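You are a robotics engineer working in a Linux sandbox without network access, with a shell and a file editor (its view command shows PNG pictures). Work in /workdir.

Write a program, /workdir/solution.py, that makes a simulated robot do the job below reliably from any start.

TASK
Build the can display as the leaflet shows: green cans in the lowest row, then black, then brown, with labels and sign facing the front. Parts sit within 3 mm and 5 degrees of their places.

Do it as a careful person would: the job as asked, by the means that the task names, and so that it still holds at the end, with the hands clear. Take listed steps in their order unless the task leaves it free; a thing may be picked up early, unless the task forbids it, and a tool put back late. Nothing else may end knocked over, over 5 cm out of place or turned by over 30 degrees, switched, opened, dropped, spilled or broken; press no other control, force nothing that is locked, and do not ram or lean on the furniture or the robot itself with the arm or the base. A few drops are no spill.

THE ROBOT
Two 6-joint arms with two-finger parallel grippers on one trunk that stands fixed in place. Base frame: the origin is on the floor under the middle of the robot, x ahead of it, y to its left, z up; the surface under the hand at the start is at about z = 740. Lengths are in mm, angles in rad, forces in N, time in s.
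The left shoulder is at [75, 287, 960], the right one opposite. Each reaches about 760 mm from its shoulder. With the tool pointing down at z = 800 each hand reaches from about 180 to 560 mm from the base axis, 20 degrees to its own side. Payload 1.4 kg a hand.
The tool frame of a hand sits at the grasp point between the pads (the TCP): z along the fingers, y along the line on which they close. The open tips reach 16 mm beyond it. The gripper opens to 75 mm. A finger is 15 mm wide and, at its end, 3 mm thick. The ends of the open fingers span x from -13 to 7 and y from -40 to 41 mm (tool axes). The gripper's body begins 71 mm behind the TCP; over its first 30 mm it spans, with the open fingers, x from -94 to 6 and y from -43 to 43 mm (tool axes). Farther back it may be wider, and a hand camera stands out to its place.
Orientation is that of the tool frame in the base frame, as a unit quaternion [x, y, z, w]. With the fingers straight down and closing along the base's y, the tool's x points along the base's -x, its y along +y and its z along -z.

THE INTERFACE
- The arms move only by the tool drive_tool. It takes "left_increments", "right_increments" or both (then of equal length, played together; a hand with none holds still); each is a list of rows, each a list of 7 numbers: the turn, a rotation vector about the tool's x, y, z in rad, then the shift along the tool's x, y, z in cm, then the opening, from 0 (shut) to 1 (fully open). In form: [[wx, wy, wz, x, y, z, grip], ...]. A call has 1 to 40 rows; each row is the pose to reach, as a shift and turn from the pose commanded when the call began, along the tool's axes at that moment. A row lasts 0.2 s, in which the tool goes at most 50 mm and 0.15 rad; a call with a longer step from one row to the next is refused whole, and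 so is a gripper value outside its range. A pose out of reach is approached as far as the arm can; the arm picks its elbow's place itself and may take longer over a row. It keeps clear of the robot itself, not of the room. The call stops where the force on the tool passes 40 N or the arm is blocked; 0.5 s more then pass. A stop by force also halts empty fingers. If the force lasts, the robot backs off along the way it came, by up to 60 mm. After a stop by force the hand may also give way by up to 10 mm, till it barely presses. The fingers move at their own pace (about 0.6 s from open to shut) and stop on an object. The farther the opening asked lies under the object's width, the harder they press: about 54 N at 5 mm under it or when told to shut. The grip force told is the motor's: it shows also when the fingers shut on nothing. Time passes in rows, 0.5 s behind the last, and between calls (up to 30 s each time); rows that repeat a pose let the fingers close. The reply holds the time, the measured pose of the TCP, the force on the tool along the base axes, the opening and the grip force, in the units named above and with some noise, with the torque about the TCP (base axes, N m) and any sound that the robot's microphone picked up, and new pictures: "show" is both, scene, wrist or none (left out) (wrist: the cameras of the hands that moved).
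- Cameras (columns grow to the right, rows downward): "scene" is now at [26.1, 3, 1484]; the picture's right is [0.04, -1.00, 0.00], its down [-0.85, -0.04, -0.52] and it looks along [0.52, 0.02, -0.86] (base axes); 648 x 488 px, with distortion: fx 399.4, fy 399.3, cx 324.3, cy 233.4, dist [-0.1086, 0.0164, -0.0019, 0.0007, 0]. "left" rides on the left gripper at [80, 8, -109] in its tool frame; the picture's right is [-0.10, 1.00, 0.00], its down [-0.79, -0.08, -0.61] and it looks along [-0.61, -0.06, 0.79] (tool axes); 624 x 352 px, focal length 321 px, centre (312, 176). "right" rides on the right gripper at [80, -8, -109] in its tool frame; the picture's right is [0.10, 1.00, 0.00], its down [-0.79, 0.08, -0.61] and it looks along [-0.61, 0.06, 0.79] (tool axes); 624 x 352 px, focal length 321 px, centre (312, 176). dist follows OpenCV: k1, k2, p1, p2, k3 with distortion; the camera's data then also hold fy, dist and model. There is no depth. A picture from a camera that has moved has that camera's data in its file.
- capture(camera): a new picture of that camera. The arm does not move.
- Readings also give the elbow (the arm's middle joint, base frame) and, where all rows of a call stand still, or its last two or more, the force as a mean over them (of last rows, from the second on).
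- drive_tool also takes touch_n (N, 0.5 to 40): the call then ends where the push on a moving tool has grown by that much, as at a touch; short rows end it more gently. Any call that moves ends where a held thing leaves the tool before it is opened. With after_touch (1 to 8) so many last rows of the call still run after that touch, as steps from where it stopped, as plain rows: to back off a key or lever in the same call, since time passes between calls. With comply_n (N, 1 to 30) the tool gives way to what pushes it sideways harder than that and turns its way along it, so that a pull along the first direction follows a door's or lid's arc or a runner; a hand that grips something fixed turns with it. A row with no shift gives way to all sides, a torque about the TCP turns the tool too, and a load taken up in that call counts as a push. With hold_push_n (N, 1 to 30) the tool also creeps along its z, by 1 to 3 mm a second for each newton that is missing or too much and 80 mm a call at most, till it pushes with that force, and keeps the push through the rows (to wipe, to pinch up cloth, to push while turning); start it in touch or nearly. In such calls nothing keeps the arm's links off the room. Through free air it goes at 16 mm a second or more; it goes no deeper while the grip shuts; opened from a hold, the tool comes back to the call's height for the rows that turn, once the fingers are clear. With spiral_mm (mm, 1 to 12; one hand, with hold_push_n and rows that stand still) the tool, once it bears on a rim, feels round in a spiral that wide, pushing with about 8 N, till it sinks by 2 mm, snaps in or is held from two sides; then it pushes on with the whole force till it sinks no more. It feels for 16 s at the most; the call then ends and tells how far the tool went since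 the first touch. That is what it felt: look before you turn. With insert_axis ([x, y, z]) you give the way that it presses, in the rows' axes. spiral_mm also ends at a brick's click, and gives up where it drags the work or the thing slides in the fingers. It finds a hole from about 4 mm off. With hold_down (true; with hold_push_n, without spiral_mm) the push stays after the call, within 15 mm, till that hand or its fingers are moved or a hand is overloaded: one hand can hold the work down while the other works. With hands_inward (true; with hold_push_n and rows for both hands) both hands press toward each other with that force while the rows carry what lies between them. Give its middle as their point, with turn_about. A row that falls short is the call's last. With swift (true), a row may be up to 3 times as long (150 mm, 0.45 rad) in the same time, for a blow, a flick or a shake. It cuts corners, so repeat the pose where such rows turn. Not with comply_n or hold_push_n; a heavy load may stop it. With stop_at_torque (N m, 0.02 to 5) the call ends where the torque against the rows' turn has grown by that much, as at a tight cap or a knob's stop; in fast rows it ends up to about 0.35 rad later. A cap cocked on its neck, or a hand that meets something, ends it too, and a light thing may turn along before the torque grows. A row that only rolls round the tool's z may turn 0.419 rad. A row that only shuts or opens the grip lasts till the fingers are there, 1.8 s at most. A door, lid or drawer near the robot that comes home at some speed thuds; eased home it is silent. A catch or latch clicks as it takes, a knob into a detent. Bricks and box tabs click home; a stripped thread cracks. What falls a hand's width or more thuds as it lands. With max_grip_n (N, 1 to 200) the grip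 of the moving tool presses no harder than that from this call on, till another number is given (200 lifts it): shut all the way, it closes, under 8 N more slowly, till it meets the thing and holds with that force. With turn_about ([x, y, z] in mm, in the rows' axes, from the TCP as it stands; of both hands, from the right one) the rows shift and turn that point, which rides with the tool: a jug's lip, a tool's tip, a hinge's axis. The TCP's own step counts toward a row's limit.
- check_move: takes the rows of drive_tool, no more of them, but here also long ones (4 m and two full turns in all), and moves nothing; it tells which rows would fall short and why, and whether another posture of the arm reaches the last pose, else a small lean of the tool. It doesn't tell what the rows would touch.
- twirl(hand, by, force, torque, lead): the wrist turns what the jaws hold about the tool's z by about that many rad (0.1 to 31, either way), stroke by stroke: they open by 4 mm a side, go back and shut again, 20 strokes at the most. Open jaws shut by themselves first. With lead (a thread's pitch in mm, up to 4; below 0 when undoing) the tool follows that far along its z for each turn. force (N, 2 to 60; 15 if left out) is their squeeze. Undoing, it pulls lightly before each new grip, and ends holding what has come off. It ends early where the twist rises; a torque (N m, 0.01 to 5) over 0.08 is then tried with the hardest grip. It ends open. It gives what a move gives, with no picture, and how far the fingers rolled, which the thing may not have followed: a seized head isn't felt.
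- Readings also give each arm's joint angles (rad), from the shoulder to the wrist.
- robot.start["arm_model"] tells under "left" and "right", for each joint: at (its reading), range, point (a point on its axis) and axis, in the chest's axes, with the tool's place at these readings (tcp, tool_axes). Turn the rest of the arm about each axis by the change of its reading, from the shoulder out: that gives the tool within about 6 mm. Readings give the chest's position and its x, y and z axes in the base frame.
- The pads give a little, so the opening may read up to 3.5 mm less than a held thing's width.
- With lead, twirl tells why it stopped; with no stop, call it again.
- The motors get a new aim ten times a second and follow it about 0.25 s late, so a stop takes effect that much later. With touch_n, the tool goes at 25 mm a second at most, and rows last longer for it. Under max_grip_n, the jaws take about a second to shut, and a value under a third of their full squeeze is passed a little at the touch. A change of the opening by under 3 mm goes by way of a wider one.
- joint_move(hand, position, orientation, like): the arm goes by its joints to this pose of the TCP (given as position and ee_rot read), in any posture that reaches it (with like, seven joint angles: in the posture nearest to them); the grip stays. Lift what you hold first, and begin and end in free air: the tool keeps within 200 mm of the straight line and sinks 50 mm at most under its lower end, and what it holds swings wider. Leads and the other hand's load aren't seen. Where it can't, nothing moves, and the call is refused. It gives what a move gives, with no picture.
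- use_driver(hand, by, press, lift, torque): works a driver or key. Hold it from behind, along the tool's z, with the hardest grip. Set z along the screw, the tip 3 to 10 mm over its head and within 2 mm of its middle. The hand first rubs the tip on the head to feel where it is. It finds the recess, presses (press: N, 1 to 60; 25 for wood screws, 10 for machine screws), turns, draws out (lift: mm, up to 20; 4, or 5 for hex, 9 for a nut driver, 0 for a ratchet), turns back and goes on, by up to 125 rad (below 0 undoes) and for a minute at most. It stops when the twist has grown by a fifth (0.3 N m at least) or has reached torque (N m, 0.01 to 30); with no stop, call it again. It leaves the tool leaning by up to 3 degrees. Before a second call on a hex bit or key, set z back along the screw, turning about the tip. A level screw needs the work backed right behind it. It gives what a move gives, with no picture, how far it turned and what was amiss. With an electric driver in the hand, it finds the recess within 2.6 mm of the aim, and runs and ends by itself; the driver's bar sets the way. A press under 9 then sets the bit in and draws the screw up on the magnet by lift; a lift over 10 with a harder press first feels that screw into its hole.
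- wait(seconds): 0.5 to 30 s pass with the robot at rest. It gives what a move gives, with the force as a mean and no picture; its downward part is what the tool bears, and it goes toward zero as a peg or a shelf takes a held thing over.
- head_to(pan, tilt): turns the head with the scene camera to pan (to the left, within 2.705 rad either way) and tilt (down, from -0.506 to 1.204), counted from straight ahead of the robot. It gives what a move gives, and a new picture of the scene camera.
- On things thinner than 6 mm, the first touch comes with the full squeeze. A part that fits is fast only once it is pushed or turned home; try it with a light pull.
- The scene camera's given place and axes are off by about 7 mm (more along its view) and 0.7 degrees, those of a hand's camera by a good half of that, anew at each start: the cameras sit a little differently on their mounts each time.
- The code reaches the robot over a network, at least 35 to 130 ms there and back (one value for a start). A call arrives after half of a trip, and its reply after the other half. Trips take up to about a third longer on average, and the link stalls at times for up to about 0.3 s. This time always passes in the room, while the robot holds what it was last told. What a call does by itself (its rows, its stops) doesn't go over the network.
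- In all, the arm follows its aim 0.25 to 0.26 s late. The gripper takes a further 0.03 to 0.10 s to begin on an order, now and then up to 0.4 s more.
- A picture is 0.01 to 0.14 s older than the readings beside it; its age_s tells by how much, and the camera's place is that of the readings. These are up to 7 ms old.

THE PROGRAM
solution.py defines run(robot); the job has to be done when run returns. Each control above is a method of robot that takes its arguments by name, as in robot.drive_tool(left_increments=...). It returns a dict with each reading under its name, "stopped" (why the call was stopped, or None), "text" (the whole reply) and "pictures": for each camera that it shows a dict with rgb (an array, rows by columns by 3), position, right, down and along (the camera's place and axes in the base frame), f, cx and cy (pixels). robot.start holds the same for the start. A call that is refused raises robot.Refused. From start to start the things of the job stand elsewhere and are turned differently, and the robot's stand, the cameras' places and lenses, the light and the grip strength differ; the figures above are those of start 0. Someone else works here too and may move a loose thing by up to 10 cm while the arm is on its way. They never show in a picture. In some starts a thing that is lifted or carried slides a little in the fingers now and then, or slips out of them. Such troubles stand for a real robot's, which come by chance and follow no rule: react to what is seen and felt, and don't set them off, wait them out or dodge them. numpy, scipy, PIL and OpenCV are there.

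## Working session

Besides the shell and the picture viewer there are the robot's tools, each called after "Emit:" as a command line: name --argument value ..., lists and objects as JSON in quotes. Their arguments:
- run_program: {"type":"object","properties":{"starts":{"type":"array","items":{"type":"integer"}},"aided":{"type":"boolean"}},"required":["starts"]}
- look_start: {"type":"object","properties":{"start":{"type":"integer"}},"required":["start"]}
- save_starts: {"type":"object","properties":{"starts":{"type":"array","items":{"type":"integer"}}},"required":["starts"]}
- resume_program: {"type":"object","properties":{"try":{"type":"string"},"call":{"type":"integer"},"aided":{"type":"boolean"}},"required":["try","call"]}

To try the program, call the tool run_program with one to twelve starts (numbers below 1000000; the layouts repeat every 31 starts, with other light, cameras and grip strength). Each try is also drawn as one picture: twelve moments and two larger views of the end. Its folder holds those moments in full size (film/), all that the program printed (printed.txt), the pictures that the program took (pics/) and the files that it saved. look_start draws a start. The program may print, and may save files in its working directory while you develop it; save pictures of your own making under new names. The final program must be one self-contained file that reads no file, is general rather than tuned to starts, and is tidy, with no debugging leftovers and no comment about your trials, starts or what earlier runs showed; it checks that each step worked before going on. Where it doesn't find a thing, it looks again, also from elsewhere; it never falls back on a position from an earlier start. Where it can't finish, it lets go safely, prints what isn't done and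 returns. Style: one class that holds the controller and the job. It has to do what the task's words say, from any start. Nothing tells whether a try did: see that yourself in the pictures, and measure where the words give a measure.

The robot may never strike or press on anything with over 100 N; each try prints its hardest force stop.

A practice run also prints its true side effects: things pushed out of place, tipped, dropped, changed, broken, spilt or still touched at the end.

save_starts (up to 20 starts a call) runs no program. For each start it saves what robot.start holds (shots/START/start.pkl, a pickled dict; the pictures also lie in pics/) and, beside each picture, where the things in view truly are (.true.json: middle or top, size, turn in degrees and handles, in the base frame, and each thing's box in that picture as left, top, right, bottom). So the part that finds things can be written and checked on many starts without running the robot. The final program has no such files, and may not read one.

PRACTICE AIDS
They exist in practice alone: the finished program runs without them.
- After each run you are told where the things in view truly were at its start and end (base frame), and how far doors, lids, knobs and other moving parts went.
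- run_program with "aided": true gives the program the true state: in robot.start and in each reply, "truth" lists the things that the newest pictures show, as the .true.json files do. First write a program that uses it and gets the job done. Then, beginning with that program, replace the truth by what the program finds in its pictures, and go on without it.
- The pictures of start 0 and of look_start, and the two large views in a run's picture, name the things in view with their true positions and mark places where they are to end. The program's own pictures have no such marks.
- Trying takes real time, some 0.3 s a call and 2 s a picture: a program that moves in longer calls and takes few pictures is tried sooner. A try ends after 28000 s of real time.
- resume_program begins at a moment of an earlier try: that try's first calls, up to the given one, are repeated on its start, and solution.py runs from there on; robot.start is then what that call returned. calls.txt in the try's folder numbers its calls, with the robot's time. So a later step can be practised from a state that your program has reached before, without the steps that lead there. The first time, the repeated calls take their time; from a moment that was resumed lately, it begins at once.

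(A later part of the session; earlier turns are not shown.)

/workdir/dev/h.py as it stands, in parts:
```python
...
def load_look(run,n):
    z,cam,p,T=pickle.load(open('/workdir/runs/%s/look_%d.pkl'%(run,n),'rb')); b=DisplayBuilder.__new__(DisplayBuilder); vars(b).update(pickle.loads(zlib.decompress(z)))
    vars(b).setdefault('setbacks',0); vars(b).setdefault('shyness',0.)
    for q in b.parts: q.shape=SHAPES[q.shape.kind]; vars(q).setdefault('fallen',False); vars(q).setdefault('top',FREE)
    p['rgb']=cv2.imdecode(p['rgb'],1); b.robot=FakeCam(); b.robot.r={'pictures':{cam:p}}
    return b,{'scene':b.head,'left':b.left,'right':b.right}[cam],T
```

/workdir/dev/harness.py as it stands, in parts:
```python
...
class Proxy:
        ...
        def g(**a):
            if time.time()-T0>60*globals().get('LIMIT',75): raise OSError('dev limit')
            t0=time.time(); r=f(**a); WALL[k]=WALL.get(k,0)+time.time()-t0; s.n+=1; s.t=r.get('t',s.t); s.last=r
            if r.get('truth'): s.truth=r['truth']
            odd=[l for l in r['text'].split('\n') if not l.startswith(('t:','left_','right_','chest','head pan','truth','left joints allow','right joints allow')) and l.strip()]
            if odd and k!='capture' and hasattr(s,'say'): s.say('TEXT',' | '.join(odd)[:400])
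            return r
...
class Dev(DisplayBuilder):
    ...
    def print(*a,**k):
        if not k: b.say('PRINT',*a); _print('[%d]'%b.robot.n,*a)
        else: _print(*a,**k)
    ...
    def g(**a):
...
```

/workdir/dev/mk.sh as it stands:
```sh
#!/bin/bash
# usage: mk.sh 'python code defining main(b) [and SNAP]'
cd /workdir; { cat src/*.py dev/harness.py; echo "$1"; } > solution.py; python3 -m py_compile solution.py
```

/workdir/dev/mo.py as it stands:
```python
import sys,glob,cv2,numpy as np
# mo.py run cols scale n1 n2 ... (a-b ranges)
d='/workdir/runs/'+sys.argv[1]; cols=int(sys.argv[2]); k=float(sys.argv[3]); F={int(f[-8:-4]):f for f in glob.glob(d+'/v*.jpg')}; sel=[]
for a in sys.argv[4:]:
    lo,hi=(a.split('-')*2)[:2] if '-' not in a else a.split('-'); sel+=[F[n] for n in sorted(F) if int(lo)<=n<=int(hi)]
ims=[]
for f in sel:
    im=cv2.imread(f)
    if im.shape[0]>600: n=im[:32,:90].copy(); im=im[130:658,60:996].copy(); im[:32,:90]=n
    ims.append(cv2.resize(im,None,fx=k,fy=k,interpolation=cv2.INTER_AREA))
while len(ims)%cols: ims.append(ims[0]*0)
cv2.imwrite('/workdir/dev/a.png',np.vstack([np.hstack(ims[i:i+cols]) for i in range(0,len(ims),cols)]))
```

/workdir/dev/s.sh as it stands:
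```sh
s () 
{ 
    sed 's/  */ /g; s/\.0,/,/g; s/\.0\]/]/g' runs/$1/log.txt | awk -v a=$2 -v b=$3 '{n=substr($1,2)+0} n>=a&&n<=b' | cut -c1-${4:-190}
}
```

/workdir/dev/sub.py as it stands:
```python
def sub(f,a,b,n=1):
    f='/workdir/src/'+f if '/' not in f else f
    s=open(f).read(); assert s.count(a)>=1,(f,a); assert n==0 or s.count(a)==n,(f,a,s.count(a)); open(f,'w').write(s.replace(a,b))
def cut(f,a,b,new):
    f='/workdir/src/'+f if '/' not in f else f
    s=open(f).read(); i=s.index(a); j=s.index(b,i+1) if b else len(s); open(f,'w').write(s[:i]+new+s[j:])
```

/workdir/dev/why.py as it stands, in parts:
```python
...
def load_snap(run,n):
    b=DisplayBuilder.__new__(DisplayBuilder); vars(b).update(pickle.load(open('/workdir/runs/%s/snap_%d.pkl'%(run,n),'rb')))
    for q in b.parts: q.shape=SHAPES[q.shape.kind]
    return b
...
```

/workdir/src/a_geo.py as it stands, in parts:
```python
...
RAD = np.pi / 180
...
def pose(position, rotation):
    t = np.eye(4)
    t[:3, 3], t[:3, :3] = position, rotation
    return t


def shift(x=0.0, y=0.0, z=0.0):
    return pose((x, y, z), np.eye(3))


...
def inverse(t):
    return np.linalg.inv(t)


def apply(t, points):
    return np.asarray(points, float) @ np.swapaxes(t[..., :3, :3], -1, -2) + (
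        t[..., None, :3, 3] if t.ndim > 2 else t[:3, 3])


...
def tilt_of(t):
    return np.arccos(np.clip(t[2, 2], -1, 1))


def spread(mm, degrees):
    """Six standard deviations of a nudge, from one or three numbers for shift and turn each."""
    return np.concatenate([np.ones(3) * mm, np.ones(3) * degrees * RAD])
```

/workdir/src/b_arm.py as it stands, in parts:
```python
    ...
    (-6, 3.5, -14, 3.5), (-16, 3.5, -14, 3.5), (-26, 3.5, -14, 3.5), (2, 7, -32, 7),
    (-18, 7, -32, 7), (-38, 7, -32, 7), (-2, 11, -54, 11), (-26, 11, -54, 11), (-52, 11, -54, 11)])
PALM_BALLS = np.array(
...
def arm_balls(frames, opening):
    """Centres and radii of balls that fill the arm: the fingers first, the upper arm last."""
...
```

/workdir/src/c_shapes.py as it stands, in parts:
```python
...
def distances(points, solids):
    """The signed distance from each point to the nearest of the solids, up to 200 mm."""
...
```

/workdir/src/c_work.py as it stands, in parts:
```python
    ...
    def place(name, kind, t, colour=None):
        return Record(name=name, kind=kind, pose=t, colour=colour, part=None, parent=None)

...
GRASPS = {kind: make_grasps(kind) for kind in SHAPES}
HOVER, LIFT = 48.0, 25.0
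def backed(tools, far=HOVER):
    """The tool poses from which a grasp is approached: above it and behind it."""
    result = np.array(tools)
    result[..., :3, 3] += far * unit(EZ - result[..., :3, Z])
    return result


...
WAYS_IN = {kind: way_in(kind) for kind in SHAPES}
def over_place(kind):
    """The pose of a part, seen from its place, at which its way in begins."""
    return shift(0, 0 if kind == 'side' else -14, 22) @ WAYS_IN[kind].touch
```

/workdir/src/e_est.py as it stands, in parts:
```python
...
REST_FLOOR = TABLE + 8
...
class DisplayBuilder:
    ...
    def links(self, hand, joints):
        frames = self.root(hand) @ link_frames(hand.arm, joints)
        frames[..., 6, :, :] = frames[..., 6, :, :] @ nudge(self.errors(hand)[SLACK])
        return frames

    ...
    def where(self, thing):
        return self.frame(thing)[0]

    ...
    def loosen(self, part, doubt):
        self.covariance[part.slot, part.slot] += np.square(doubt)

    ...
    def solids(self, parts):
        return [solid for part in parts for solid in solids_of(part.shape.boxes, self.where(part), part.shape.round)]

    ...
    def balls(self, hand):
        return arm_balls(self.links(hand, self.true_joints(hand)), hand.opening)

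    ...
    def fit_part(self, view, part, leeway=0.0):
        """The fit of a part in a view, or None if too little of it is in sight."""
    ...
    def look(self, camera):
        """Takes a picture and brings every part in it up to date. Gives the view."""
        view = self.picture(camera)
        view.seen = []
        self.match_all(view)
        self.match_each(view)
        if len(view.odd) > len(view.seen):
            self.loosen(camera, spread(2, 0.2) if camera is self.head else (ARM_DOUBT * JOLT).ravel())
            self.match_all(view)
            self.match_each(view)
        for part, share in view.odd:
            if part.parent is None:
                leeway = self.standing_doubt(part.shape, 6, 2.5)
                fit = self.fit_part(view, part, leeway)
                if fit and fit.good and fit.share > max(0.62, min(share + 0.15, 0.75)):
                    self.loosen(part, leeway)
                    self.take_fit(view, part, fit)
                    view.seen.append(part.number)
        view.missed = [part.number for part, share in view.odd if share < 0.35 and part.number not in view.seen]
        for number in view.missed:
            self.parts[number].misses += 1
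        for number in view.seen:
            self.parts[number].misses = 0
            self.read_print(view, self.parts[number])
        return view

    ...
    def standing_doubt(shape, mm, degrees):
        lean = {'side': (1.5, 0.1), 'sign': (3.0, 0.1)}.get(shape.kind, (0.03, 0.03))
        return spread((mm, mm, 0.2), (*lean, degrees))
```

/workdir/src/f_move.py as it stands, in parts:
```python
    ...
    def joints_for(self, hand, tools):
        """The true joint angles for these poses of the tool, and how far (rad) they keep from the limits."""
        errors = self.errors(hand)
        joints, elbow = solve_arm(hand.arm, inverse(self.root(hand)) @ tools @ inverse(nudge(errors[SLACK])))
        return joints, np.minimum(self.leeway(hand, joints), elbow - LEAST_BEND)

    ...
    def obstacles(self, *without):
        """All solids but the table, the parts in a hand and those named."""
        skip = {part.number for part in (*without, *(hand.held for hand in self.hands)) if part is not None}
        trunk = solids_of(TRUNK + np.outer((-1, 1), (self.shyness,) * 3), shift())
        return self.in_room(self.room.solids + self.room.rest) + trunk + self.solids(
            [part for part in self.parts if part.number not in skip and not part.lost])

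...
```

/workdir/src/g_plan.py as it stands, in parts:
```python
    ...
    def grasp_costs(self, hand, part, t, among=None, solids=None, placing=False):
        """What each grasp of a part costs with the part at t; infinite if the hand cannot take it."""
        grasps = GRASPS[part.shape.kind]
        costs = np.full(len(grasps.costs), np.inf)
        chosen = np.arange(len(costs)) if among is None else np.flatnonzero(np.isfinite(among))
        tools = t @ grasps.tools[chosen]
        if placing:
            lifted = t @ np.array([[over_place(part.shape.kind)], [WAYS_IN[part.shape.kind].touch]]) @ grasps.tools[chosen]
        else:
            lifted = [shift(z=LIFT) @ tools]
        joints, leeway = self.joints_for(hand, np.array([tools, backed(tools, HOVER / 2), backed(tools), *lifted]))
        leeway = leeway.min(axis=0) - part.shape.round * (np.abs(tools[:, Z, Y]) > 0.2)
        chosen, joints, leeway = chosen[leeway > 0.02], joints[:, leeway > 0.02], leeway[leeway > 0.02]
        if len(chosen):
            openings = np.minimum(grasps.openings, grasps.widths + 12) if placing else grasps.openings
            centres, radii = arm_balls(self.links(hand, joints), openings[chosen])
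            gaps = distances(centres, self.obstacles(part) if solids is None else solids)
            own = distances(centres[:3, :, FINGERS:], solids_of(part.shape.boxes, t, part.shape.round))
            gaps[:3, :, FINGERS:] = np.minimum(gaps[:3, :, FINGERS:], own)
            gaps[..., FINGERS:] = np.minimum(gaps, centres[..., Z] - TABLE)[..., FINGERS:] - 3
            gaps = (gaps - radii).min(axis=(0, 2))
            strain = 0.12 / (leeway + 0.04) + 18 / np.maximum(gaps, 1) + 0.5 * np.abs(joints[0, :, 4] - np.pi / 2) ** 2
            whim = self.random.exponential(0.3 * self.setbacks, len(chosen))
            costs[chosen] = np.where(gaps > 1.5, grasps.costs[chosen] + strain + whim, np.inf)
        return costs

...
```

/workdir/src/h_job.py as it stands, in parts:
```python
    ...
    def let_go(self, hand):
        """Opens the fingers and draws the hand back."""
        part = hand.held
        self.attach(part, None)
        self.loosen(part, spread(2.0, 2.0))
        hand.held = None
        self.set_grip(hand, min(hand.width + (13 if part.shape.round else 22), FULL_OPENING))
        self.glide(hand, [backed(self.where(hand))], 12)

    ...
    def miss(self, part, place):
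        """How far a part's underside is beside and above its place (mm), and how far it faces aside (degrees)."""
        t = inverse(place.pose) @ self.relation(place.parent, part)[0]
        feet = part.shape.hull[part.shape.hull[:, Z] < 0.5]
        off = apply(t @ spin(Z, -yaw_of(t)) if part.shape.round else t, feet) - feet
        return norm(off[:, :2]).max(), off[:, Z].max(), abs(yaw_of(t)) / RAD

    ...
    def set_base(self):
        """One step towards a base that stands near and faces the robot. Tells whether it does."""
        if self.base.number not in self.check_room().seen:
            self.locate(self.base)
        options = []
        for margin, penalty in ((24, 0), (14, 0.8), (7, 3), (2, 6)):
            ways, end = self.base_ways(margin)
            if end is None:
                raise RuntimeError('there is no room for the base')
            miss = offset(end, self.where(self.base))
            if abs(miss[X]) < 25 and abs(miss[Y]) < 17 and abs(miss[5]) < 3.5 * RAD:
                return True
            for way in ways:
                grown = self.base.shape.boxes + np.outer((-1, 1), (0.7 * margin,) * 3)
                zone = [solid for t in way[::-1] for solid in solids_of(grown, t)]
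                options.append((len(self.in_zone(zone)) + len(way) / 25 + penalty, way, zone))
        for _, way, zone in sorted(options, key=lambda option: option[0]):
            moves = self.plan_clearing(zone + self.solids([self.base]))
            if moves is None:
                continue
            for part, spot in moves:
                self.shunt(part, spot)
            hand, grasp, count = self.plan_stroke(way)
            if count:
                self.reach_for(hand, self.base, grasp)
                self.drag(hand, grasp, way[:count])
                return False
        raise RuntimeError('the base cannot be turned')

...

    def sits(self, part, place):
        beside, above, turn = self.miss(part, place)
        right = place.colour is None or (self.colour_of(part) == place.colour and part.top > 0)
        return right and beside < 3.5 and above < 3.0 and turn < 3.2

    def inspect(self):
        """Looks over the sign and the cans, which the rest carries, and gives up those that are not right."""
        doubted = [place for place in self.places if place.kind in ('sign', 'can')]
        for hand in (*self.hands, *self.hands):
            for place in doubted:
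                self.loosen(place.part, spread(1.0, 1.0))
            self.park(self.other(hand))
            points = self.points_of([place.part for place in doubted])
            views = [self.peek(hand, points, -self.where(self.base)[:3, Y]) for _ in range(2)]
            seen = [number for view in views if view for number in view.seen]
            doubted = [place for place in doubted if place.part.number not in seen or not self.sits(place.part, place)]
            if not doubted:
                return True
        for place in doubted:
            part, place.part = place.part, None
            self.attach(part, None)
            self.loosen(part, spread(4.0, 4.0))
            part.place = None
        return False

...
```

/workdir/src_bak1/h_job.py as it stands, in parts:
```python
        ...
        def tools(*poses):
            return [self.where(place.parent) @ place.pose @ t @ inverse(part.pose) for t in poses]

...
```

```bash
cd /workdir; . dev/s.sh; for r in 34 39; do grep -B3 -A1 "work False" runs/038_start$r/log.txt | grep -E "insert|work|shut" | sed 's/  */ /g; s/\.0,/,/g; s/\.0\]/]/g' | cut -c1-170; done; for r in 48 59; do echo $r; grep -A60 "STEP green can 1" runs/038_start$r/log.txt | grep -E "insert|work|let go|miss|INSPECT|reach" | sed 's/  */ /g; s/\.0,/,/g; s/\.0\]/]/g' | cut -c1-150 | head -32; done
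```

```text
[486 915s] work False (2.6 0.6 5.7|-0 -0 0) [358, 56, 849] -91.0 1 z[821, 877]
[502 942s] work False (1.0 -0.7 4.7|-0 -0 0) [357, 57, 848] -91.0 1 z[819, 876]
[522 976s] work False (0.4 -0.4 4.1|-1 0 0) [357, 58, 848] -91.0 1 z[819, 876]
[535 998s] work False (0.9 -0.6 3.8|-0 0 0) [357, 57, 847] -91.0 1 z[819, 876]
[259 485s] work False (4.0 8.4 29.5|2 0 0) [367, 0, 844] 90.0 2 z[837, 851]
[417 765s] work False (4.0 1.5 5.1|1 -1 0) [420, 42, 879] -90.0 1 z[850, 907]
[468 861s] work False (8.4 3.1 6.2|-1 -1 -2) [426, -37, 881] -92.0 2 z[851, 910]
[486 891s] work False (6.0 2.0 5.1|1 -1 -1) [423, -36, 879] -92.0 2 z[850, 909]
[504 922s] work False (9.4 0.2 5.6|1 -2 -0) [421, -38, 879] -91.0 2 z[850, 908]
[522 952s] work False (-0.4 6.1 4.0|1 -0 -1) [427, -31, 878] -91.0 3 z[849, 908]
[536 981s] work False (-0.0 4.4 4.3|1 -0 -0) [424, -33, 878] -90.0 3 z[849, 907]
[673 1260s] work False (-0.7 0.1 3.5|-2 0 0) [298, 80, 814] -90.0 1 z[786, 843]
48
[452 834s] reach right can12 est [ 559.5 -242.5 739.9] yaw -44.6 tilt 0.1 TRUE [554, -255, 768] -45.0 0 z[740, 796] grasp 62 [ 0. 0. 38.] tilt 20
[463 854s] insert green can 1 of the lowest row
[475 877s] miss can12 1.8 1.2 0.1 [-0.1 -1.8 0.9] [0.6 0.1 0.1] [281, 157, 814] -90.0 0 z[786, 842]
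[475 877s] work True (-0.1 -1.7 0.9|1 0 0) [281, 157, 814] -90.0 0 z[786, 842]
[477 881s] let go can12 est [286.9 169.9 786.8] yaw -90.0 tilt 0.5 TRUE [281, 156, 814] -88.0 0 z[786, 842]
[479 881s] miss can12 2.4 1.3 1.1 [ 1.6 -1.8 1.1] [0.3 0. 1.1] [281, 156, 814] -88.0 0 z[786, 842]
[480 881s] reach right can9 est [ 393.5 -324.4 740. ] yaw -64.1 tilt 0.0 TRUE [388, -337, 768] -65.0 0 z[740, 796] grasp 56 [ 0. 0. 38.] tilt 20
[490 901s] insert green can 2 of the lowest row
[509 941s] miss can9 1.0 0.1 0.3 [-0.1 -1. 0.1] [-0.1 -0. 0.3] [282, 82, 814] -90.0 0 z[786, 842]
[509 941s] work True (-0.1 -0.9 0.1|-0 -0 0) [282, 82, 814] -90.0 0 z[786, 842]
[511 946s] let go can9 est [287.7 95.1 785.9] yaw -89.8 tilt 0.2 TRUE [282, 82, 814] -90.0 0 z[786, 842]
[513 946s] miss can9 1.6 2.4 0.2 [-1.1 -1.2 1.2] [-0.2 2.7 0.2] [282, 82, 814] -90.0 0 z[786, 842]
[514 946s] reach right can10 est [ 301.2 -128.1 740. ] yaw -127.0 tilt 0.0 TRUE [296, -142, 768] -127.0 0 z[740, 796] grasp 55 [ 0. 0. 38.] tilt 10
[523 968s] insert green can 3 of the lowest row
[533 989s] miss can10 1.0 0.8 0.4 [-0.9 -0.6 0.5] [0.8 0.1 0.4] [281, 8, 814] -90.0 0 z[786, 842]
[533 989s] work True (-0.9 -0.4 0.4|1 0 0) [281, 8, 814] -90.0 0 z[786, 842]
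[535 994s] let go can10 est [287.7 21.8 786.3] yaw -89.6 tilt 0.8 TRUE [282, 7, 814] -90.0 0 z[786, 842]
[537 994s] miss can10 1.5 2.1 0.0 [-1.1 -0.9 1. ] [ 0.2 2.4 -0. ] [282, 7, 814] -90.0 0 z[786, 842]
[537 994s] INSPECT
[542 1010s] miss sign6 1.3 -0.4 0.4 [ 0.5 -0.3 -0.5] [ 0.1 -0.1 -0.4] [450, 82, 932] -90.0 0 z[902, 962]
[542 1010s] miss can13 1.1 1.4 0.2 [-1. -0.5 0.9] [-1.1 -0. -0.2] [406, 123, 874] -91.0 0 z[846, 902]
[542 1010s] miss can8 1.8 1.2 0.3 [ 1.6 -0.8 0.8] [-0.9 0. 0.3] [406, 41, 874] -90.0 0 z[846, 902]
[542 1010s] miss can14 1.1 1.6 0.7 [ 0.5 -0.9 0.9] [-1.3 -0.4 0.7] [345, 157, 844] -90.0 0 z[816, 872]
[542 1010s] miss can11 1.6 1.1 0.4 [-0.2 1.6 0.5] [ 1.1 -0.6 -0.4] [346, 83, 844] -90.0 0 z[816, 872]
[542 1010s] miss can7 0.5 0.5 0.5 [-0.4 0.1 0.2] [ 0.8 -0.3 0.5] [344, 8, 844] -91.0 0 z[816, 872]
[542 1010s] miss can9 0.6 1.0 0.6 [ 0.1 -0.5 0.7] [ 0.6 0.2 -0.6] [282, 82, 814] -90.0 0 z[786, 842]
[542 1010s] miss can10 0.6 0.1 1.5 [ 0.1 -0.6 -0.2] [0.4 0.3 1.5] [282, 7, 814] -90.0 0 z[786, 842]
[547 1020s] miss can12 3.7 1.1 2.4 [ 0.8 -3.6 0.2] [-1.7 0.8 2.4] [281, 156, 814] -88.0 0 z[786, 842]
[548 1024s] INSPECTED False
[549 1024s] reach left can12 est [285.5 168.5 787.7] yaw -85.9 tilt 1.7 TRUE [281, 156, 814] -88.0 0 z[786, 842] grasp 271 [ 0. 0. 46.] tilt 10
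[556 1038s] insert green can 1 of the lowest row
[568 1059s] miss can12 1.3 0.9 0.2 [1.3 0.2 0.7] [0.4 0.1 0.2] [283, 156, 814] -91.0 0 z[786, 842]
59
[584 1049s] reach left can9 est [ 334.5 -178.7 739.9] yaw -101.4 tilt 0.0 TRUE [342, -184, 768] -102.0 0 z[740, 796] grasp 261 [ 0. 0. 46.] tilt 30
[599 1081s] insert green can 1 of the lowest row
[610 1107s] miss can9 0.7 0.4 0.1 [-0.7 -0.1 0.4] [0. 0.1 0.1] [301, 207, 814] -92.0 0 z[786, 842]
[610 1107s] work True (-0.7 -0.0 0.3|0 0 0) [301, 207, 814] -92.0 0 z[786, 842]
[612 1112s] let go can9 est [294. 212.9 786.4] yaw -90.5 tilt 0.1 TRUE [301, 207, 814] -92.0 0 z[786, 842]
[614 1112s] miss can9 0.7 0.9 0.0 [-0.6 -0.1 0.5] [ 0.3 -0.6 0. ] [301, 207, 814] -92.0 0 z[786, 842]
[615 1112s] reach right can8 est [ 431.7 -282.2 740.1] yaw -64.9 tilt 0.0 TRUE [438, -287, 768] -65.0 0 z[740, 796] grasp 56 [ 0. 0. 38.] tilt 20
[620 1124s] reach right can13 est [ 649.8 -184.8 739.8] yaw -68.6 tilt 0.0 TRUE [656, -189, 768] -68.0 0 z[740, 796] grasp 267 [ 0. 0. 46.] tilt 30
[632 1146s] insert green can 2 of the lowest row
[643 1170s] miss can13 1.1 1.8 0.1 [0.9 0.7 0.9] [ 1.8 -0.3 0.1] [301, 130, 815] -91.0 2 z[786, 843]
[643 1170s] work True (0.9 0.7 1.1|2 -0 0) [301, 130, 815] -91.0 2 z[786, 843]
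[645 1175s] let go can13 est [293.5 135.9 787. ] yaw -90.6 tilt 1.8 TRUE [299, 130, 814] -87.0 0 z[786, 842]
[647 1175s] miss can13 1.3 1.0 1.1 [ 1.1 -0.8 0.7] [0.7 0. 1.1] [299, 130, 814] -87.0 0 z[786, 842]
[648 1175s] reach right can8 est [ 501.4 -333.3 740. ] yaw -69.0 tilt 0.0 TRUE [509, -338, 768] -69.0 0 z[740, 796] grasp 96 [ 0. 0. 38.] tilt 0
[662 1210s] let go can8 est [ 495.9 -313.2 740. ] yaw -91.1 tilt 0.6 TRUE [503, -315, 768] -91.0 0 z[740, 796]
[664 1210s] reach right can8 est [ 496.1 -311.6 740. ] yaw -91.2 tilt 0.1 TRUE [503, -315, 768] -91.0 0 z[740, 796] grasp 271 [ 0. 0. 46.] tilt 10
[672 1227s] insert green can 3 of the lowest row
[687 1260s] miss can8 1.1 1.2 0.0 [ 0.9 -0.7 1.1] [ 0.3 -0.1 -0. ] [299, 55, 814] -92.0 0 z[786, 842]
[687 1260s] work True (0.9 -0.7 1.1|0 -0 -0) [299, 55, 814] -92.0 0 z[786, 842]
[689 1266s] let go can8 est [291.2 61. 787.1] yaw -90.7 tilt 0.3 TRUE [299, 55, 814] -91.0 0 z[786, 842]
[691 1266s] miss can8 1.1 1.1 0.1 [ 0.7 -0.7 0.8] [ 0.2 0.7 -0.1] [299, 55, 814] -91.0 0 z[786, 842]
[691 1266s] INSPECT
[696 1283s] miss sign6 0.4 -0.6 0.1 [ 0.3 -0. -0.7] [ 0.3 -0. -0.1] [468, 129, 932] -91.0 0 z[902, 962]
[696 1283s] miss can11 2.3 1.0 0.0 [-2.1 -0.8 0.5] [0.5 1. 0. ] [424, 171, 874] -91.0 0 z[846, 902]
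[696 1283s] miss can14 1.1 1.2 0.4 [ 1.1 -0.1 0.6] [-1.4 0.4 -0.4] [423, 89, 874] -91.0 0 z[846, 902]
[696 1283s] miss can12 1.0 1.5 0.3 [-0.8 0.5 0.8] [-1.4 -0.1 -0.3] [365, 206, 844] -92.0 0 z[816, 872]
[696 1283s] miss can10 0.6 1.0 0.4 [-0.6 0.2 0.5] [-1.2 -0.3 -0.4] [362, 131, 844] -92.0 0 z[816, 872]
[696 1283s] miss can7 1.3 0.6 0.4 [-0.5 1.2 0.1] [-0.8 0.6 0.4] [362, 56, 844] -91.0 0 z[816, 872]
[696 1283s] miss can9 0.3 -0.0 0.1 [-0.3 -0.2 -0.2] [-0.3 -0.3 -0.1] [301, 207, 814] -92.0 0 z[786, 842]
[696 1283s] miss can13 1.5 0.9 4.1 [ 1.3 -0.8 0.6] [ 0.7 -0.3 4.1] [299, 130, 814] -87.0 0 z[786, 842]
[696 1283s] miss can8 1.3 0.1 0.4 [ 0.8 -1. -0. ] [-0.1 0.1 0.4] [299, 55, 814] -91.0 0 z[786, 842]
[701 1298s] miss can13 1.7 0.3 4.1 [ 1.4 -0.9 0.2] [0.1 0.2 4.1] [299, 130, 814] -87.0 0 z[786, 842]
```

```bash
cd /workdir; . dev/s.sh; s 038_start34 462 552 150 | grep -v "look\|lined"; python3 dev/mo.py 038_start34 2 0.8 485-486 521-522; cat > /tmp/t.py <<'E'
exec(open('/workdir/dev/h.py').read())
for n in (486,522):
    b,c,T=load_look('038_start34',n); h=[h for h in b.hands if h.held][0]; C,R=b.balls(h); g=distances(C,b.obstacles())-R; i=np.argsort(g)[:4]
    print(h.name,[(apply(inverse(b.where(h)),C[j]).round().tolist(),g[j].round(1)) for j in i], [ (p.number,(distances(C,b.solids([p]))-R).min().round(1)) for p in b.parts if p.place], h.held.pose[:3,3], h.joints, h.joints-h.aim)
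E
OMP_NUM_THREADS=1 python3 /tmp/t.py
```

```text
[462 865s] let go can14 est [352.7 127.8 816.6] yaw -90.1 tilt 0.7 TRUE [358, 132, 844] -91.0 0 z[816, 872]
[464 865s] miss can14 0.9 1.2 0.2 [-0.4 0.8 0.4] [-0.7 1.7 -0.2] [358, 132, 844] -91.0 0 z[816, 872]
[464 865s] STEP black can 3 of the middle row
[465 865s] reach right can7 est [ 280.3 -327. 740.3] yaw -135.0 tilt 0.0 TRUE [287, -322, 768] -136.0 0 z[740, 796] grasp 277 [ 0. 0. 46.] tilt 10
[472 885s] shut 51.6 off [ 0.1 -0.6 1.3] [0. 0.1 0.2]
[474 887s] insert black can 3 of the middle row
[476 900s] post [-135.3 281.3 118.1] cpu 0.3
[486 915s] work False (2.6 0.6 5.7|-0 -0 0) [358, 56, 849] -91.0 1 z[821, 877]
[502 942s] work False (1.0 -0.7 4.7|-0 -0 0) [357, 57, 848] -91.0 1 z[819, 876]
[522 976s] work False (0.4 -0.4 4.1|-1 0 0) [357, 58, 848] -91.0 1 z[819, 876]
[535 998s] work False (0.9 -0.6 3.8|-0 0 0) [357, 57, 847] -91.0 1 z[819, 876]
[539 1012s] post [-239.1 230.2 236.4] cpu 0.2
[550 1027s] miss can7 1.8 2.9 0.0 [ 1.3 -1.3 2.8] [-0.2 0.2 0. ] [357, 57, 846] -91.0 1 z[818, 874]
[550 1027s] work True (1.3 -1.3 2.7|-0 0 0) [357, 57, 846] -91.0 1 z[818, 874]
[552 1033s] let go can7 est [349.8 53. 818.6] yaw -89.9 tilt 0.2 TRUE [356, 56, 844] -91.0 0 z[816, 872]
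right [([-38.0, 33.0, -32.0], np.float64(2.3)), ([-26.0, 29.0, -14.0], np.float64(13.5)), ([-52.0, 37.0, -54.0], np.float64(13.7)), ([-17.0, 28.0, -2.0], np.float64(16.3))] [(1, np.float64(28.6)), (2, np.float64(64.0)), (3, np.float64(16.5)), (4, np.float64(135.2)), (5, np.float64(24.4)), (6, np.float64(16.3)), (9, np.float64(2.3)), (10, np.float64(46.1)), (11, np.float64(87.9)), (14, np.float64(16.3))] [ 7.84  0.03 42.85] [0.85 0.81 1.11 1.05 1.61 0.73] [-0.01 -0.04  0.01  0.03  0.01 -0.01]
right [([-38.0, 33.0, -32.0], np.float64(2.1)), ([-52.0, 37.0, -54.0], np.float64(11.8)), ([-26.0, 29.0, -14.0], np.float64(13.4)), ([-79.0, -33.0, -86.0], np.float64(15.5))] [(1, np.float64(26.6)), (2, np.float64(62.5)), (3, np.float64(15.6)), (4, np.float64(134.6)), (5, np.float64(23.7)), (6, np.float64(15.5)), (9, np.float64(2.1)), (10, np.float64(45.1)), (11, np.float64(87.2)), (14, np.float64(15.9))] [ 8.1   0.07 43.07] [0.85 0.81 1.11 1.05 1.6  0.72] [-0.01 -0.03  0.01  0.03  0.01 -0.01]
```

View /workdir/dev/a.png

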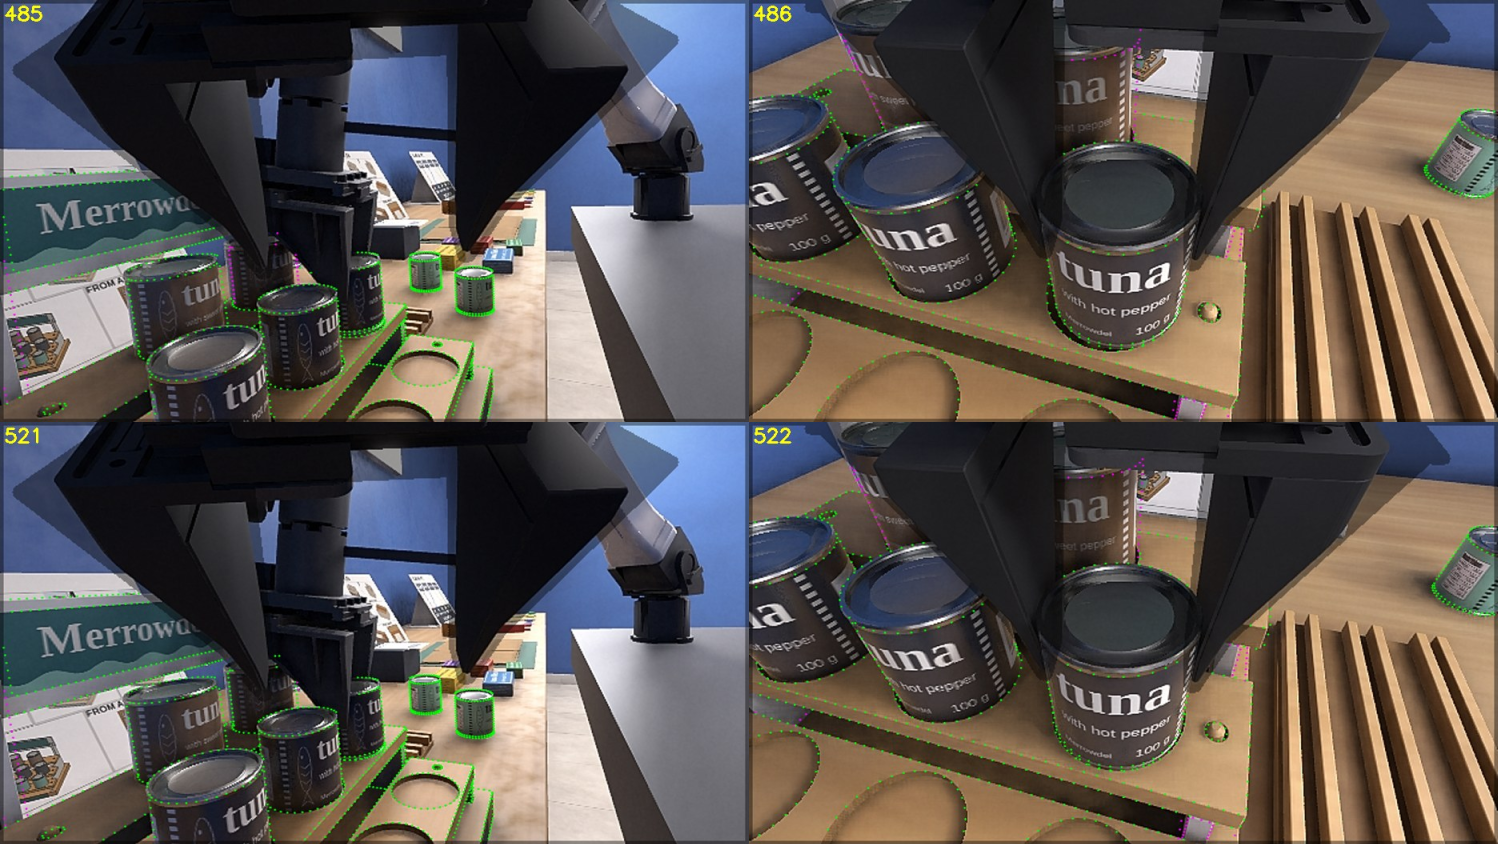

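```bash
cd /workdir; cat > /tmp/e.py <<'E'
exec(open('/workdir/dev/sub.py').read())
sub('src/b_arm.py',"(-18, 7, -32, 7), (-38, 7, -32, 7), (-2, 11, -54, 11), (-26, 11, -54, 11), (-52, 11, -54, 11)])",
"(-18, 7, -32, 7), (-38, 7, -32, 7), (-2, 11, -54, 11), (-26, 11, -54, 11), (-52, 11, -54, 11),\n    (-21.5, 2, -8, 3), (-33, 2, -22, 3.5), (-40.5, 2, -31, 3.5), (-47.5, 3, -41, 4.5), (-56.5, 3, -52, 4.5)])")
sub('src/h_job.py',"""        self.loosen(part, spread(2.0, 2.0))
        hand.held = None
""","""        self.loosen(part, spread(2.0, 2.0))
        hand.held, part.label = None, 0.1 * part.label
""")
sub('src/h_job.py',"def sits(self, part, place):","def sits(self, part, place, spare=0.0):")
sub('src/h_job.py',"beside < 3.5 and above < 3.0 and turn < 3.2","beside < 3.5 + spare and above < 3.0 + spare / 2 and turn < 3.2 + spare")
sub('src/h_job.py',"not self.sits(place.part, place)]","not self.sits(place.part, place, 1.0)]")
sub('src/h_job.py',"self.loosen(part, spread(4.0, 4.0))","self.loosen(part, spread(2.0, 1.5))")
sub('src/h_job.py',"abs(miss[5]) < 3.5 * RAD","abs(miss[5]) < 2.5 * RAD")
sub('src/e_est.py',"""                leeway = self.standing_doubt(part.shape, 6, 2.5)
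""","""                standing = part.pose[Z, 3] < REST_FLOOR + 4 and tilt_of(part.pose) < 6 * RAD
                leeway = self.standing_doubt(part.shape, 6, 2.5) if standing else spread(4, 3)
""")
E
python3 /tmp/e.py; OMP_NUM_THREADS=1 python3 /tmp/t.py; cat > /tmp/t2.py <<'E'
exec(open('/workdir/dev/h.py').read())
for n in (694,699,707,712):
    b,c,T=load_look('038_start34',n); p=b.parts[9]; v=b.look(c); f=b.fit_part(v,p); print('  ',9 in v.seen,f.count,'%.2f %.2f %.1f'%(f.share,f.lead,f.surprise),'tilt %.1f'%(tilt_of(b.where(p))/RAD))
E
OMP_NUM_THREADS=1 python3 /tmp/t2.py; cat dev/fk.sh dev/fs.sh
```

```text
right [([-40.0, 28.0, -31.0], np.float64(2.2)), ([-38.0, 33.0, -32.0], np.float64(2.3)), ([-47.0, 29.0, -41.0], np.float64(6.7)), ([-33.0, 28.0, -22.0], np.float64(7.9))] [(1, np.float64(28.6)), (2, np.float64(64.0)), (3, np.float64(16.5)), (4, np.float64(135.2)), (5, np.float64(24.4)), (6, np.float64(16.3)), (9, np.float64(2.2)), (10, np.float64(46.1)), (11, np.float64(87.9)), (14, np.float64(16.3))] [ 7.84  0.03 42.85] [0.85 0.81 1.11 1.05 1.61 0.73] [-0.01 -0.04  0.01  0.03  0.01 -0.01]
right [([-40.0, 28.0, -31.0], np.float64(2.0)), ([-38.0, 33.0, -32.0], np.float64(2.1)), ([-47.0, 29.0, -41.0], np.float64(4.8)), ([-33.0, 28.0, -22.0], np.float64(7.8))] [(1, np.float64(26.6)), (2, np.float64(62.5)), (3, np.float64(15.6)), (4, np.float64(134.6)), (5, np.float64(23.7)), (6, np.float64(15.5)), (9, np.float64(2.0)), (10, np.float64(45.1)), (11, np.float64(87.2)), (14, np.float64(15.9))] [ 8.1   0.07 43.07] [0.85 0.81 1.11 1.05 1.6  0.72] [-0.01 -0.03  0.01  0.03  0.01 -0.01]
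   False 60 0.41 1.00 0.9 tilt 4.3
   True 66 0.86 1.00 0.1 tilt 1.8
   True 66 0.71 1.00 0.0 tilt 4.0
   True 69 0.51 1.00 0.2 tilt 4.4
#!/bin/bash
cd /workdir; export OMP_NUM_THREADS=1 OPENBLAS_NUM_THREADS=1
python3 dev/fake.py ${1:-14} $(seq 0 2 30) > /tmp/f0.txt 2>&1 & python3 dev/fake.py ${1:-14} $(seq 1 2 30) > /tmp/f1.txt 2>&1; wait
sort -n /tmp/f0.txt /tmp/f1.txt > /tmp/f.txt
sort -n | sed 's/ | / /g; s/\[shunt([0-9,-]*)>([0-9,-]*) /[/g; s/:[a-z][a-z][0-9]*\/[0-9-]*\$/ /g; s/[0-9]*s cpu.*looks://' | cut -c1-250
```

```bash
cd /workdir; cat > /tmp/t.py <<'E'
__name__='x'; exec(open('/workdir/dev/why.py').read())
b=load_snap('038_start34',464); p=b.parts[7]; pl=b.places[10]; goal=b.where(b.base)@pl.pose; h=b.right; G=GRASPS['can']
a=b.grasp_costs(h,p,b.where(p)); c=b.grasp_costs(h,p,goal,a,placing=True); print(a[277],c[277]); i=np.argsort(a+c)[:8]; print(i,(a+c)[i],G.tools[i,Z,3],np.round(np.arccos(-G.tools[i,Z,Z])/RAD))
for g in (277,*i[:3]):
  for o in (52,65):
    C,R=arm_balls(b.links(h,b.joints_for(h,goal@G.tools[g])[0]),o); print(g,o,(distances(C,b.obstacles(p))-R).min().round(1))
E
OMP_NUM_THREADS=1 python3 /tmp/t.py
```

```text
2.949203563119027 5.470214233554163
[283 277 262 289 295 360 267 256] [ 7.75  8.42  8.92  9.02 10.35 11.44 11.51 11.51] [46. 46. 46. 46. 46. 46. 46. 46.] [10. 10. 40. 10. 10.  0. 30. 40.]
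277 52 3.0
277 65 4.2
283 52 7.5
283 65 5.9
277 52 3.0
277 65 4.2
262 52 10.0
262 65 5.7
```

```bash
cd /workdir; cat > /tmp/e.py <<'E'
exec(open('/workdir/dev/sub.py').read())
cut('src/g_plan.py',"        if placing:\n","        leeway = leeway.min(axis=0)","""        if placing:
            carried = t @ np.array([[over_place(part.shape.kind)], [WAYS_IN[part.shape.kind].touch], [shift()]]) @ grasps.tools[chosen]
        else:
            carried = [shift(z=LIFT) @ tools]
        joints, leeway = self.joints_for(hand, np.array([tools, backed(tools, HOVER / 2), backed(tools), *carried]))
""")
sub('src/g_plan.py',"""            openings = np.minimum(grasps.openings, grasps.widths + 12) if placing else grasps.openings
            centres, radii = arm_balls(self.links(hand, joints), openings[chosen])
""","""            opened = np.minimum(grasps.openings, grasps.widths + 12) if placing else grasps.openings
            openings = np.array([opened] * 3 + [grasps.widths] * len(carried))
            centres, radii = arm_balls(self.links(hand, joints), openings[:, chosen])
""")
E
python3 /tmp/e.py; OMP_NUM_THREADS=1 python3 /tmp/t.py | head -2; timeout 570 bash dev/fk.sh 14; sort -n /tmp/f0.txt /tmp/f1.txt | bash dev/fs.sh
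```

```text
2.949203563119027 6.9742601213166395
[283 262 289 277 295 360 267 256] [ 7.75  8.92  9.02  9.92 10.35 11.44 11.51 11.51] [46. 46. 46. 46. 46. 46. 46. 46.] [10. 40. 10. 10. 10.  0. 30. 40.]
0 OK  [L 1] L:ba0/30 drag(370,27,-90) R 5 R 4 L 2 L 2 [L 12] L 2 R 6 R 4 R 4 R 5 R 6 [R 4] R 4 R 3 R 6 R 6
1 OK  R 5 R 4 L 2 L 2 L 2 R 6 R 4 R 5 R 4 R 5 R 6 R 2 R 3 R 6
2 OK  [L 1] [L 2] [L 13] L:ba0/40 drag(366,0,-90) R 5 R 4 L 2 L 2 L 5 R 5 R 4 R 5 R 4 R 6 R 8 R 3 R 7 [R 3] R 3
3 OK  [L 1] [L 1] [L 13] L:ba0/30 drag(366,129,-90) L 5 R 4 L 2 L 2 L 3 R 8 R 6 R 4 R 6 R 5 R 7 R 9 R 6 R 6
4 OK  L:ba0/30 drag(372,78,-90) L 5 R 4 L 2 L 2 L 2 R 7 R 6 R 5 R 4 R 4 R 5 R 3 R 4 [R 5] R 3
5 OK  [L 1] [L 3] [L 2] L:ba0/30 drag(378,90,-90) L 5 R 4 L 2 L 2 L 5 R 8 R 8 R 4 R 5 R 5 R 7 R 3 R 4 R 7
6 OK  L:ba0/30 drag(366,27,-90) R 5 R 4 L 2 L 2 [L 12] L 2 R 6 R 5 R 5 R 4 R 6 R 6 R 4 R 7 [R 4] R 3
7 OK  L:ba0/30 drag(366,0,-90) R 5 R 4 L 2 L 9 L 2 R 5 R 4 R 5 R 4 R 5 [R 4] R 5 R 3 R 4 R 8
8 OK  [L 1] R:ba0/40 drag(412,10,-90) L:ba0/30 drag(378,0,-90) R 5 R 4 L 2 L 2 L 7 R 6 R 5 R 7 R 4 R 5 R 5 R 3 R 4 R 6
9 OK  [L 1] [L 2] R:ba0/30 drag(448,138,-42) L:ba0/30 drag(368,87,-90) L 5 R 4 L 2 L 2 L 6 R 7 R 7 R 5 R 5 R 6 [R 6] R 4 R 4 R 5 R 5
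10 OK  [L 2] [L 1] L:ba0/30 drag(386,62,-90) L:ba0/30 drag(366,36,-90) L 5 R 4 L 2 L 2 [L 12] L 2 R 6 R 4 R 5 R 4 R 7 R 7 R 3 R 4 R 6
11 OK  R 5 R 4 L 2 L 2 L 6 R 6 R 5 R 6 R 4 R 5 [R 5] R 4 R 4 R 5 R 8
12 OK  [L 2] R:ba0/30 drag(366,57,177) L:ba0/40 drag(366,21,-90) R 5 R 4 L 2 L 2 L 4 R 6 R 5 R 5 R 4 R 5 [R 3] R 6 R 6 R 6 R 8
13 OK  [L 1] [L 2] R:ba0/40 drag(366,12,-162) L:ba0/30 drag(366,0,-90) R 5 R 4 L 2 L 2 L 2 R 5 R 4 R 4 R 4 R 5 R 7 R 3 R 8 R 11
14 OK  L:ba0/30 drag(422,78,-90) L 6 R 4 L 2 L 3 [L 12] L 2 R 9 [R 3] R 6 R 4 R 9 R 7 R 7 R 3 R 3 [R 6] R 3
15 OK  L:ba0/30 drag(378,30,-90) R 5 R 4 L 2 L 2 [L 12] L 2 R 6 R 5 R 5 R 4 R 11 [R 9] R 4 R 3 R 4 R 4
16 OK  [L 1] [L 1] L:ba0/30 drag(403,7,176) L:ba0/40 drag(380,0,-90) R 5 R 4 L 2 L 2 L 7 R 6 R 4 R 6 R 4 R 5 R 7 R 3 R 4 [R 3] R 3
17 OK  [L 1] [L 1] L:ba0/20 drag(366,99,-90) L 5 R 4 L 2 L 2 L 2 R 8 R 5 R 6 R 7 R 5 R 6 R 4 R 3 R 4
18 OK  [L 3] [L 2] [L 9] L:ba0/30 drag(366,87,-90) L 5 R 4 L 3 L 5 L 2 [R 3] R 9 R 5 R 4 R 4 R 4 [R 4] R 8 R 3 R 7 R 9
19 OK  L:ba0/30 drag(366,0,-90) R 5 R 4 L 2 [L 13] L 2 L 2 R 5 R 5 R 5 R 4 R 4 R 8 R 3 R 8 [R 4] R 3
20 OK  [L 1] [L 1] L:ba0/30 drag(366,0,-90) R 5 R 4 L 2 L 2 L 2 R 5 R 5 R 6 R 4 R 5 R 6 R 3 R 3 R 5
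21 OK  [L 1] [L 2] L:ba0/10 drag(366,96,-90) L 5 R 4 L 2 L 2 L 5 R 8 R 5 R 4 R 5 R 5 R 4 R 4 R 6 [R 3] R 3
22 OK  [L 2] [L 1] R:ba0/40 drag(378,0,-90) R 5 R 4 L 2 L 2 [L 14] L 2 R 6 R 4 R 6 R 4 R 8 [R 6] R 4 R 4 R 6 R 6
23 OK  L:ba0/30 drag(375,0,-90) R 5 R 4 L 2 L 2 [L 12] L 2 R 6 R 5 R 6 R 4 R 5 R 6 R 3 R 3 R 6
24 OK  L 5 R 4 L 2 L 2 L 2 R 6 R 4 R 5 R 4 R 5 R 6 R 3 [R 5] R 3 [R 6] R 11
25 OK  [L 1] [L 2] R:ba0/30 drag(382,0,-90) R 5 R 4 L 2 L 2 L 3 R 6 R 4 R 6 R 4 R 5 R 7 R 3 R 3 [R 6] R 4
26 OK  [L 1] L:ba0/30 drag(380,0,-90) R 5 R 4 L 2 L 2 L 3 R 6 R 5 R 7 R 4 R 5 R 8 R 3 R 3 R 6
27 OK  [L 1] [L 1] [L 2] L:ba0/20 drag(406,129,-54) L:ba0/30 drag(366,75,-90) L 5 R 4 L 2 L 2 L 4 R 7 R 5 R 6 R 5 R 6 R 7 R 3 R 5 [R 4] R 3
```

```bash
cd /workdir; pkill -f fake.py; bash dev/mk.sh "LIMIT=70
def main(b): b.build()"
```

```text
(no output)
```

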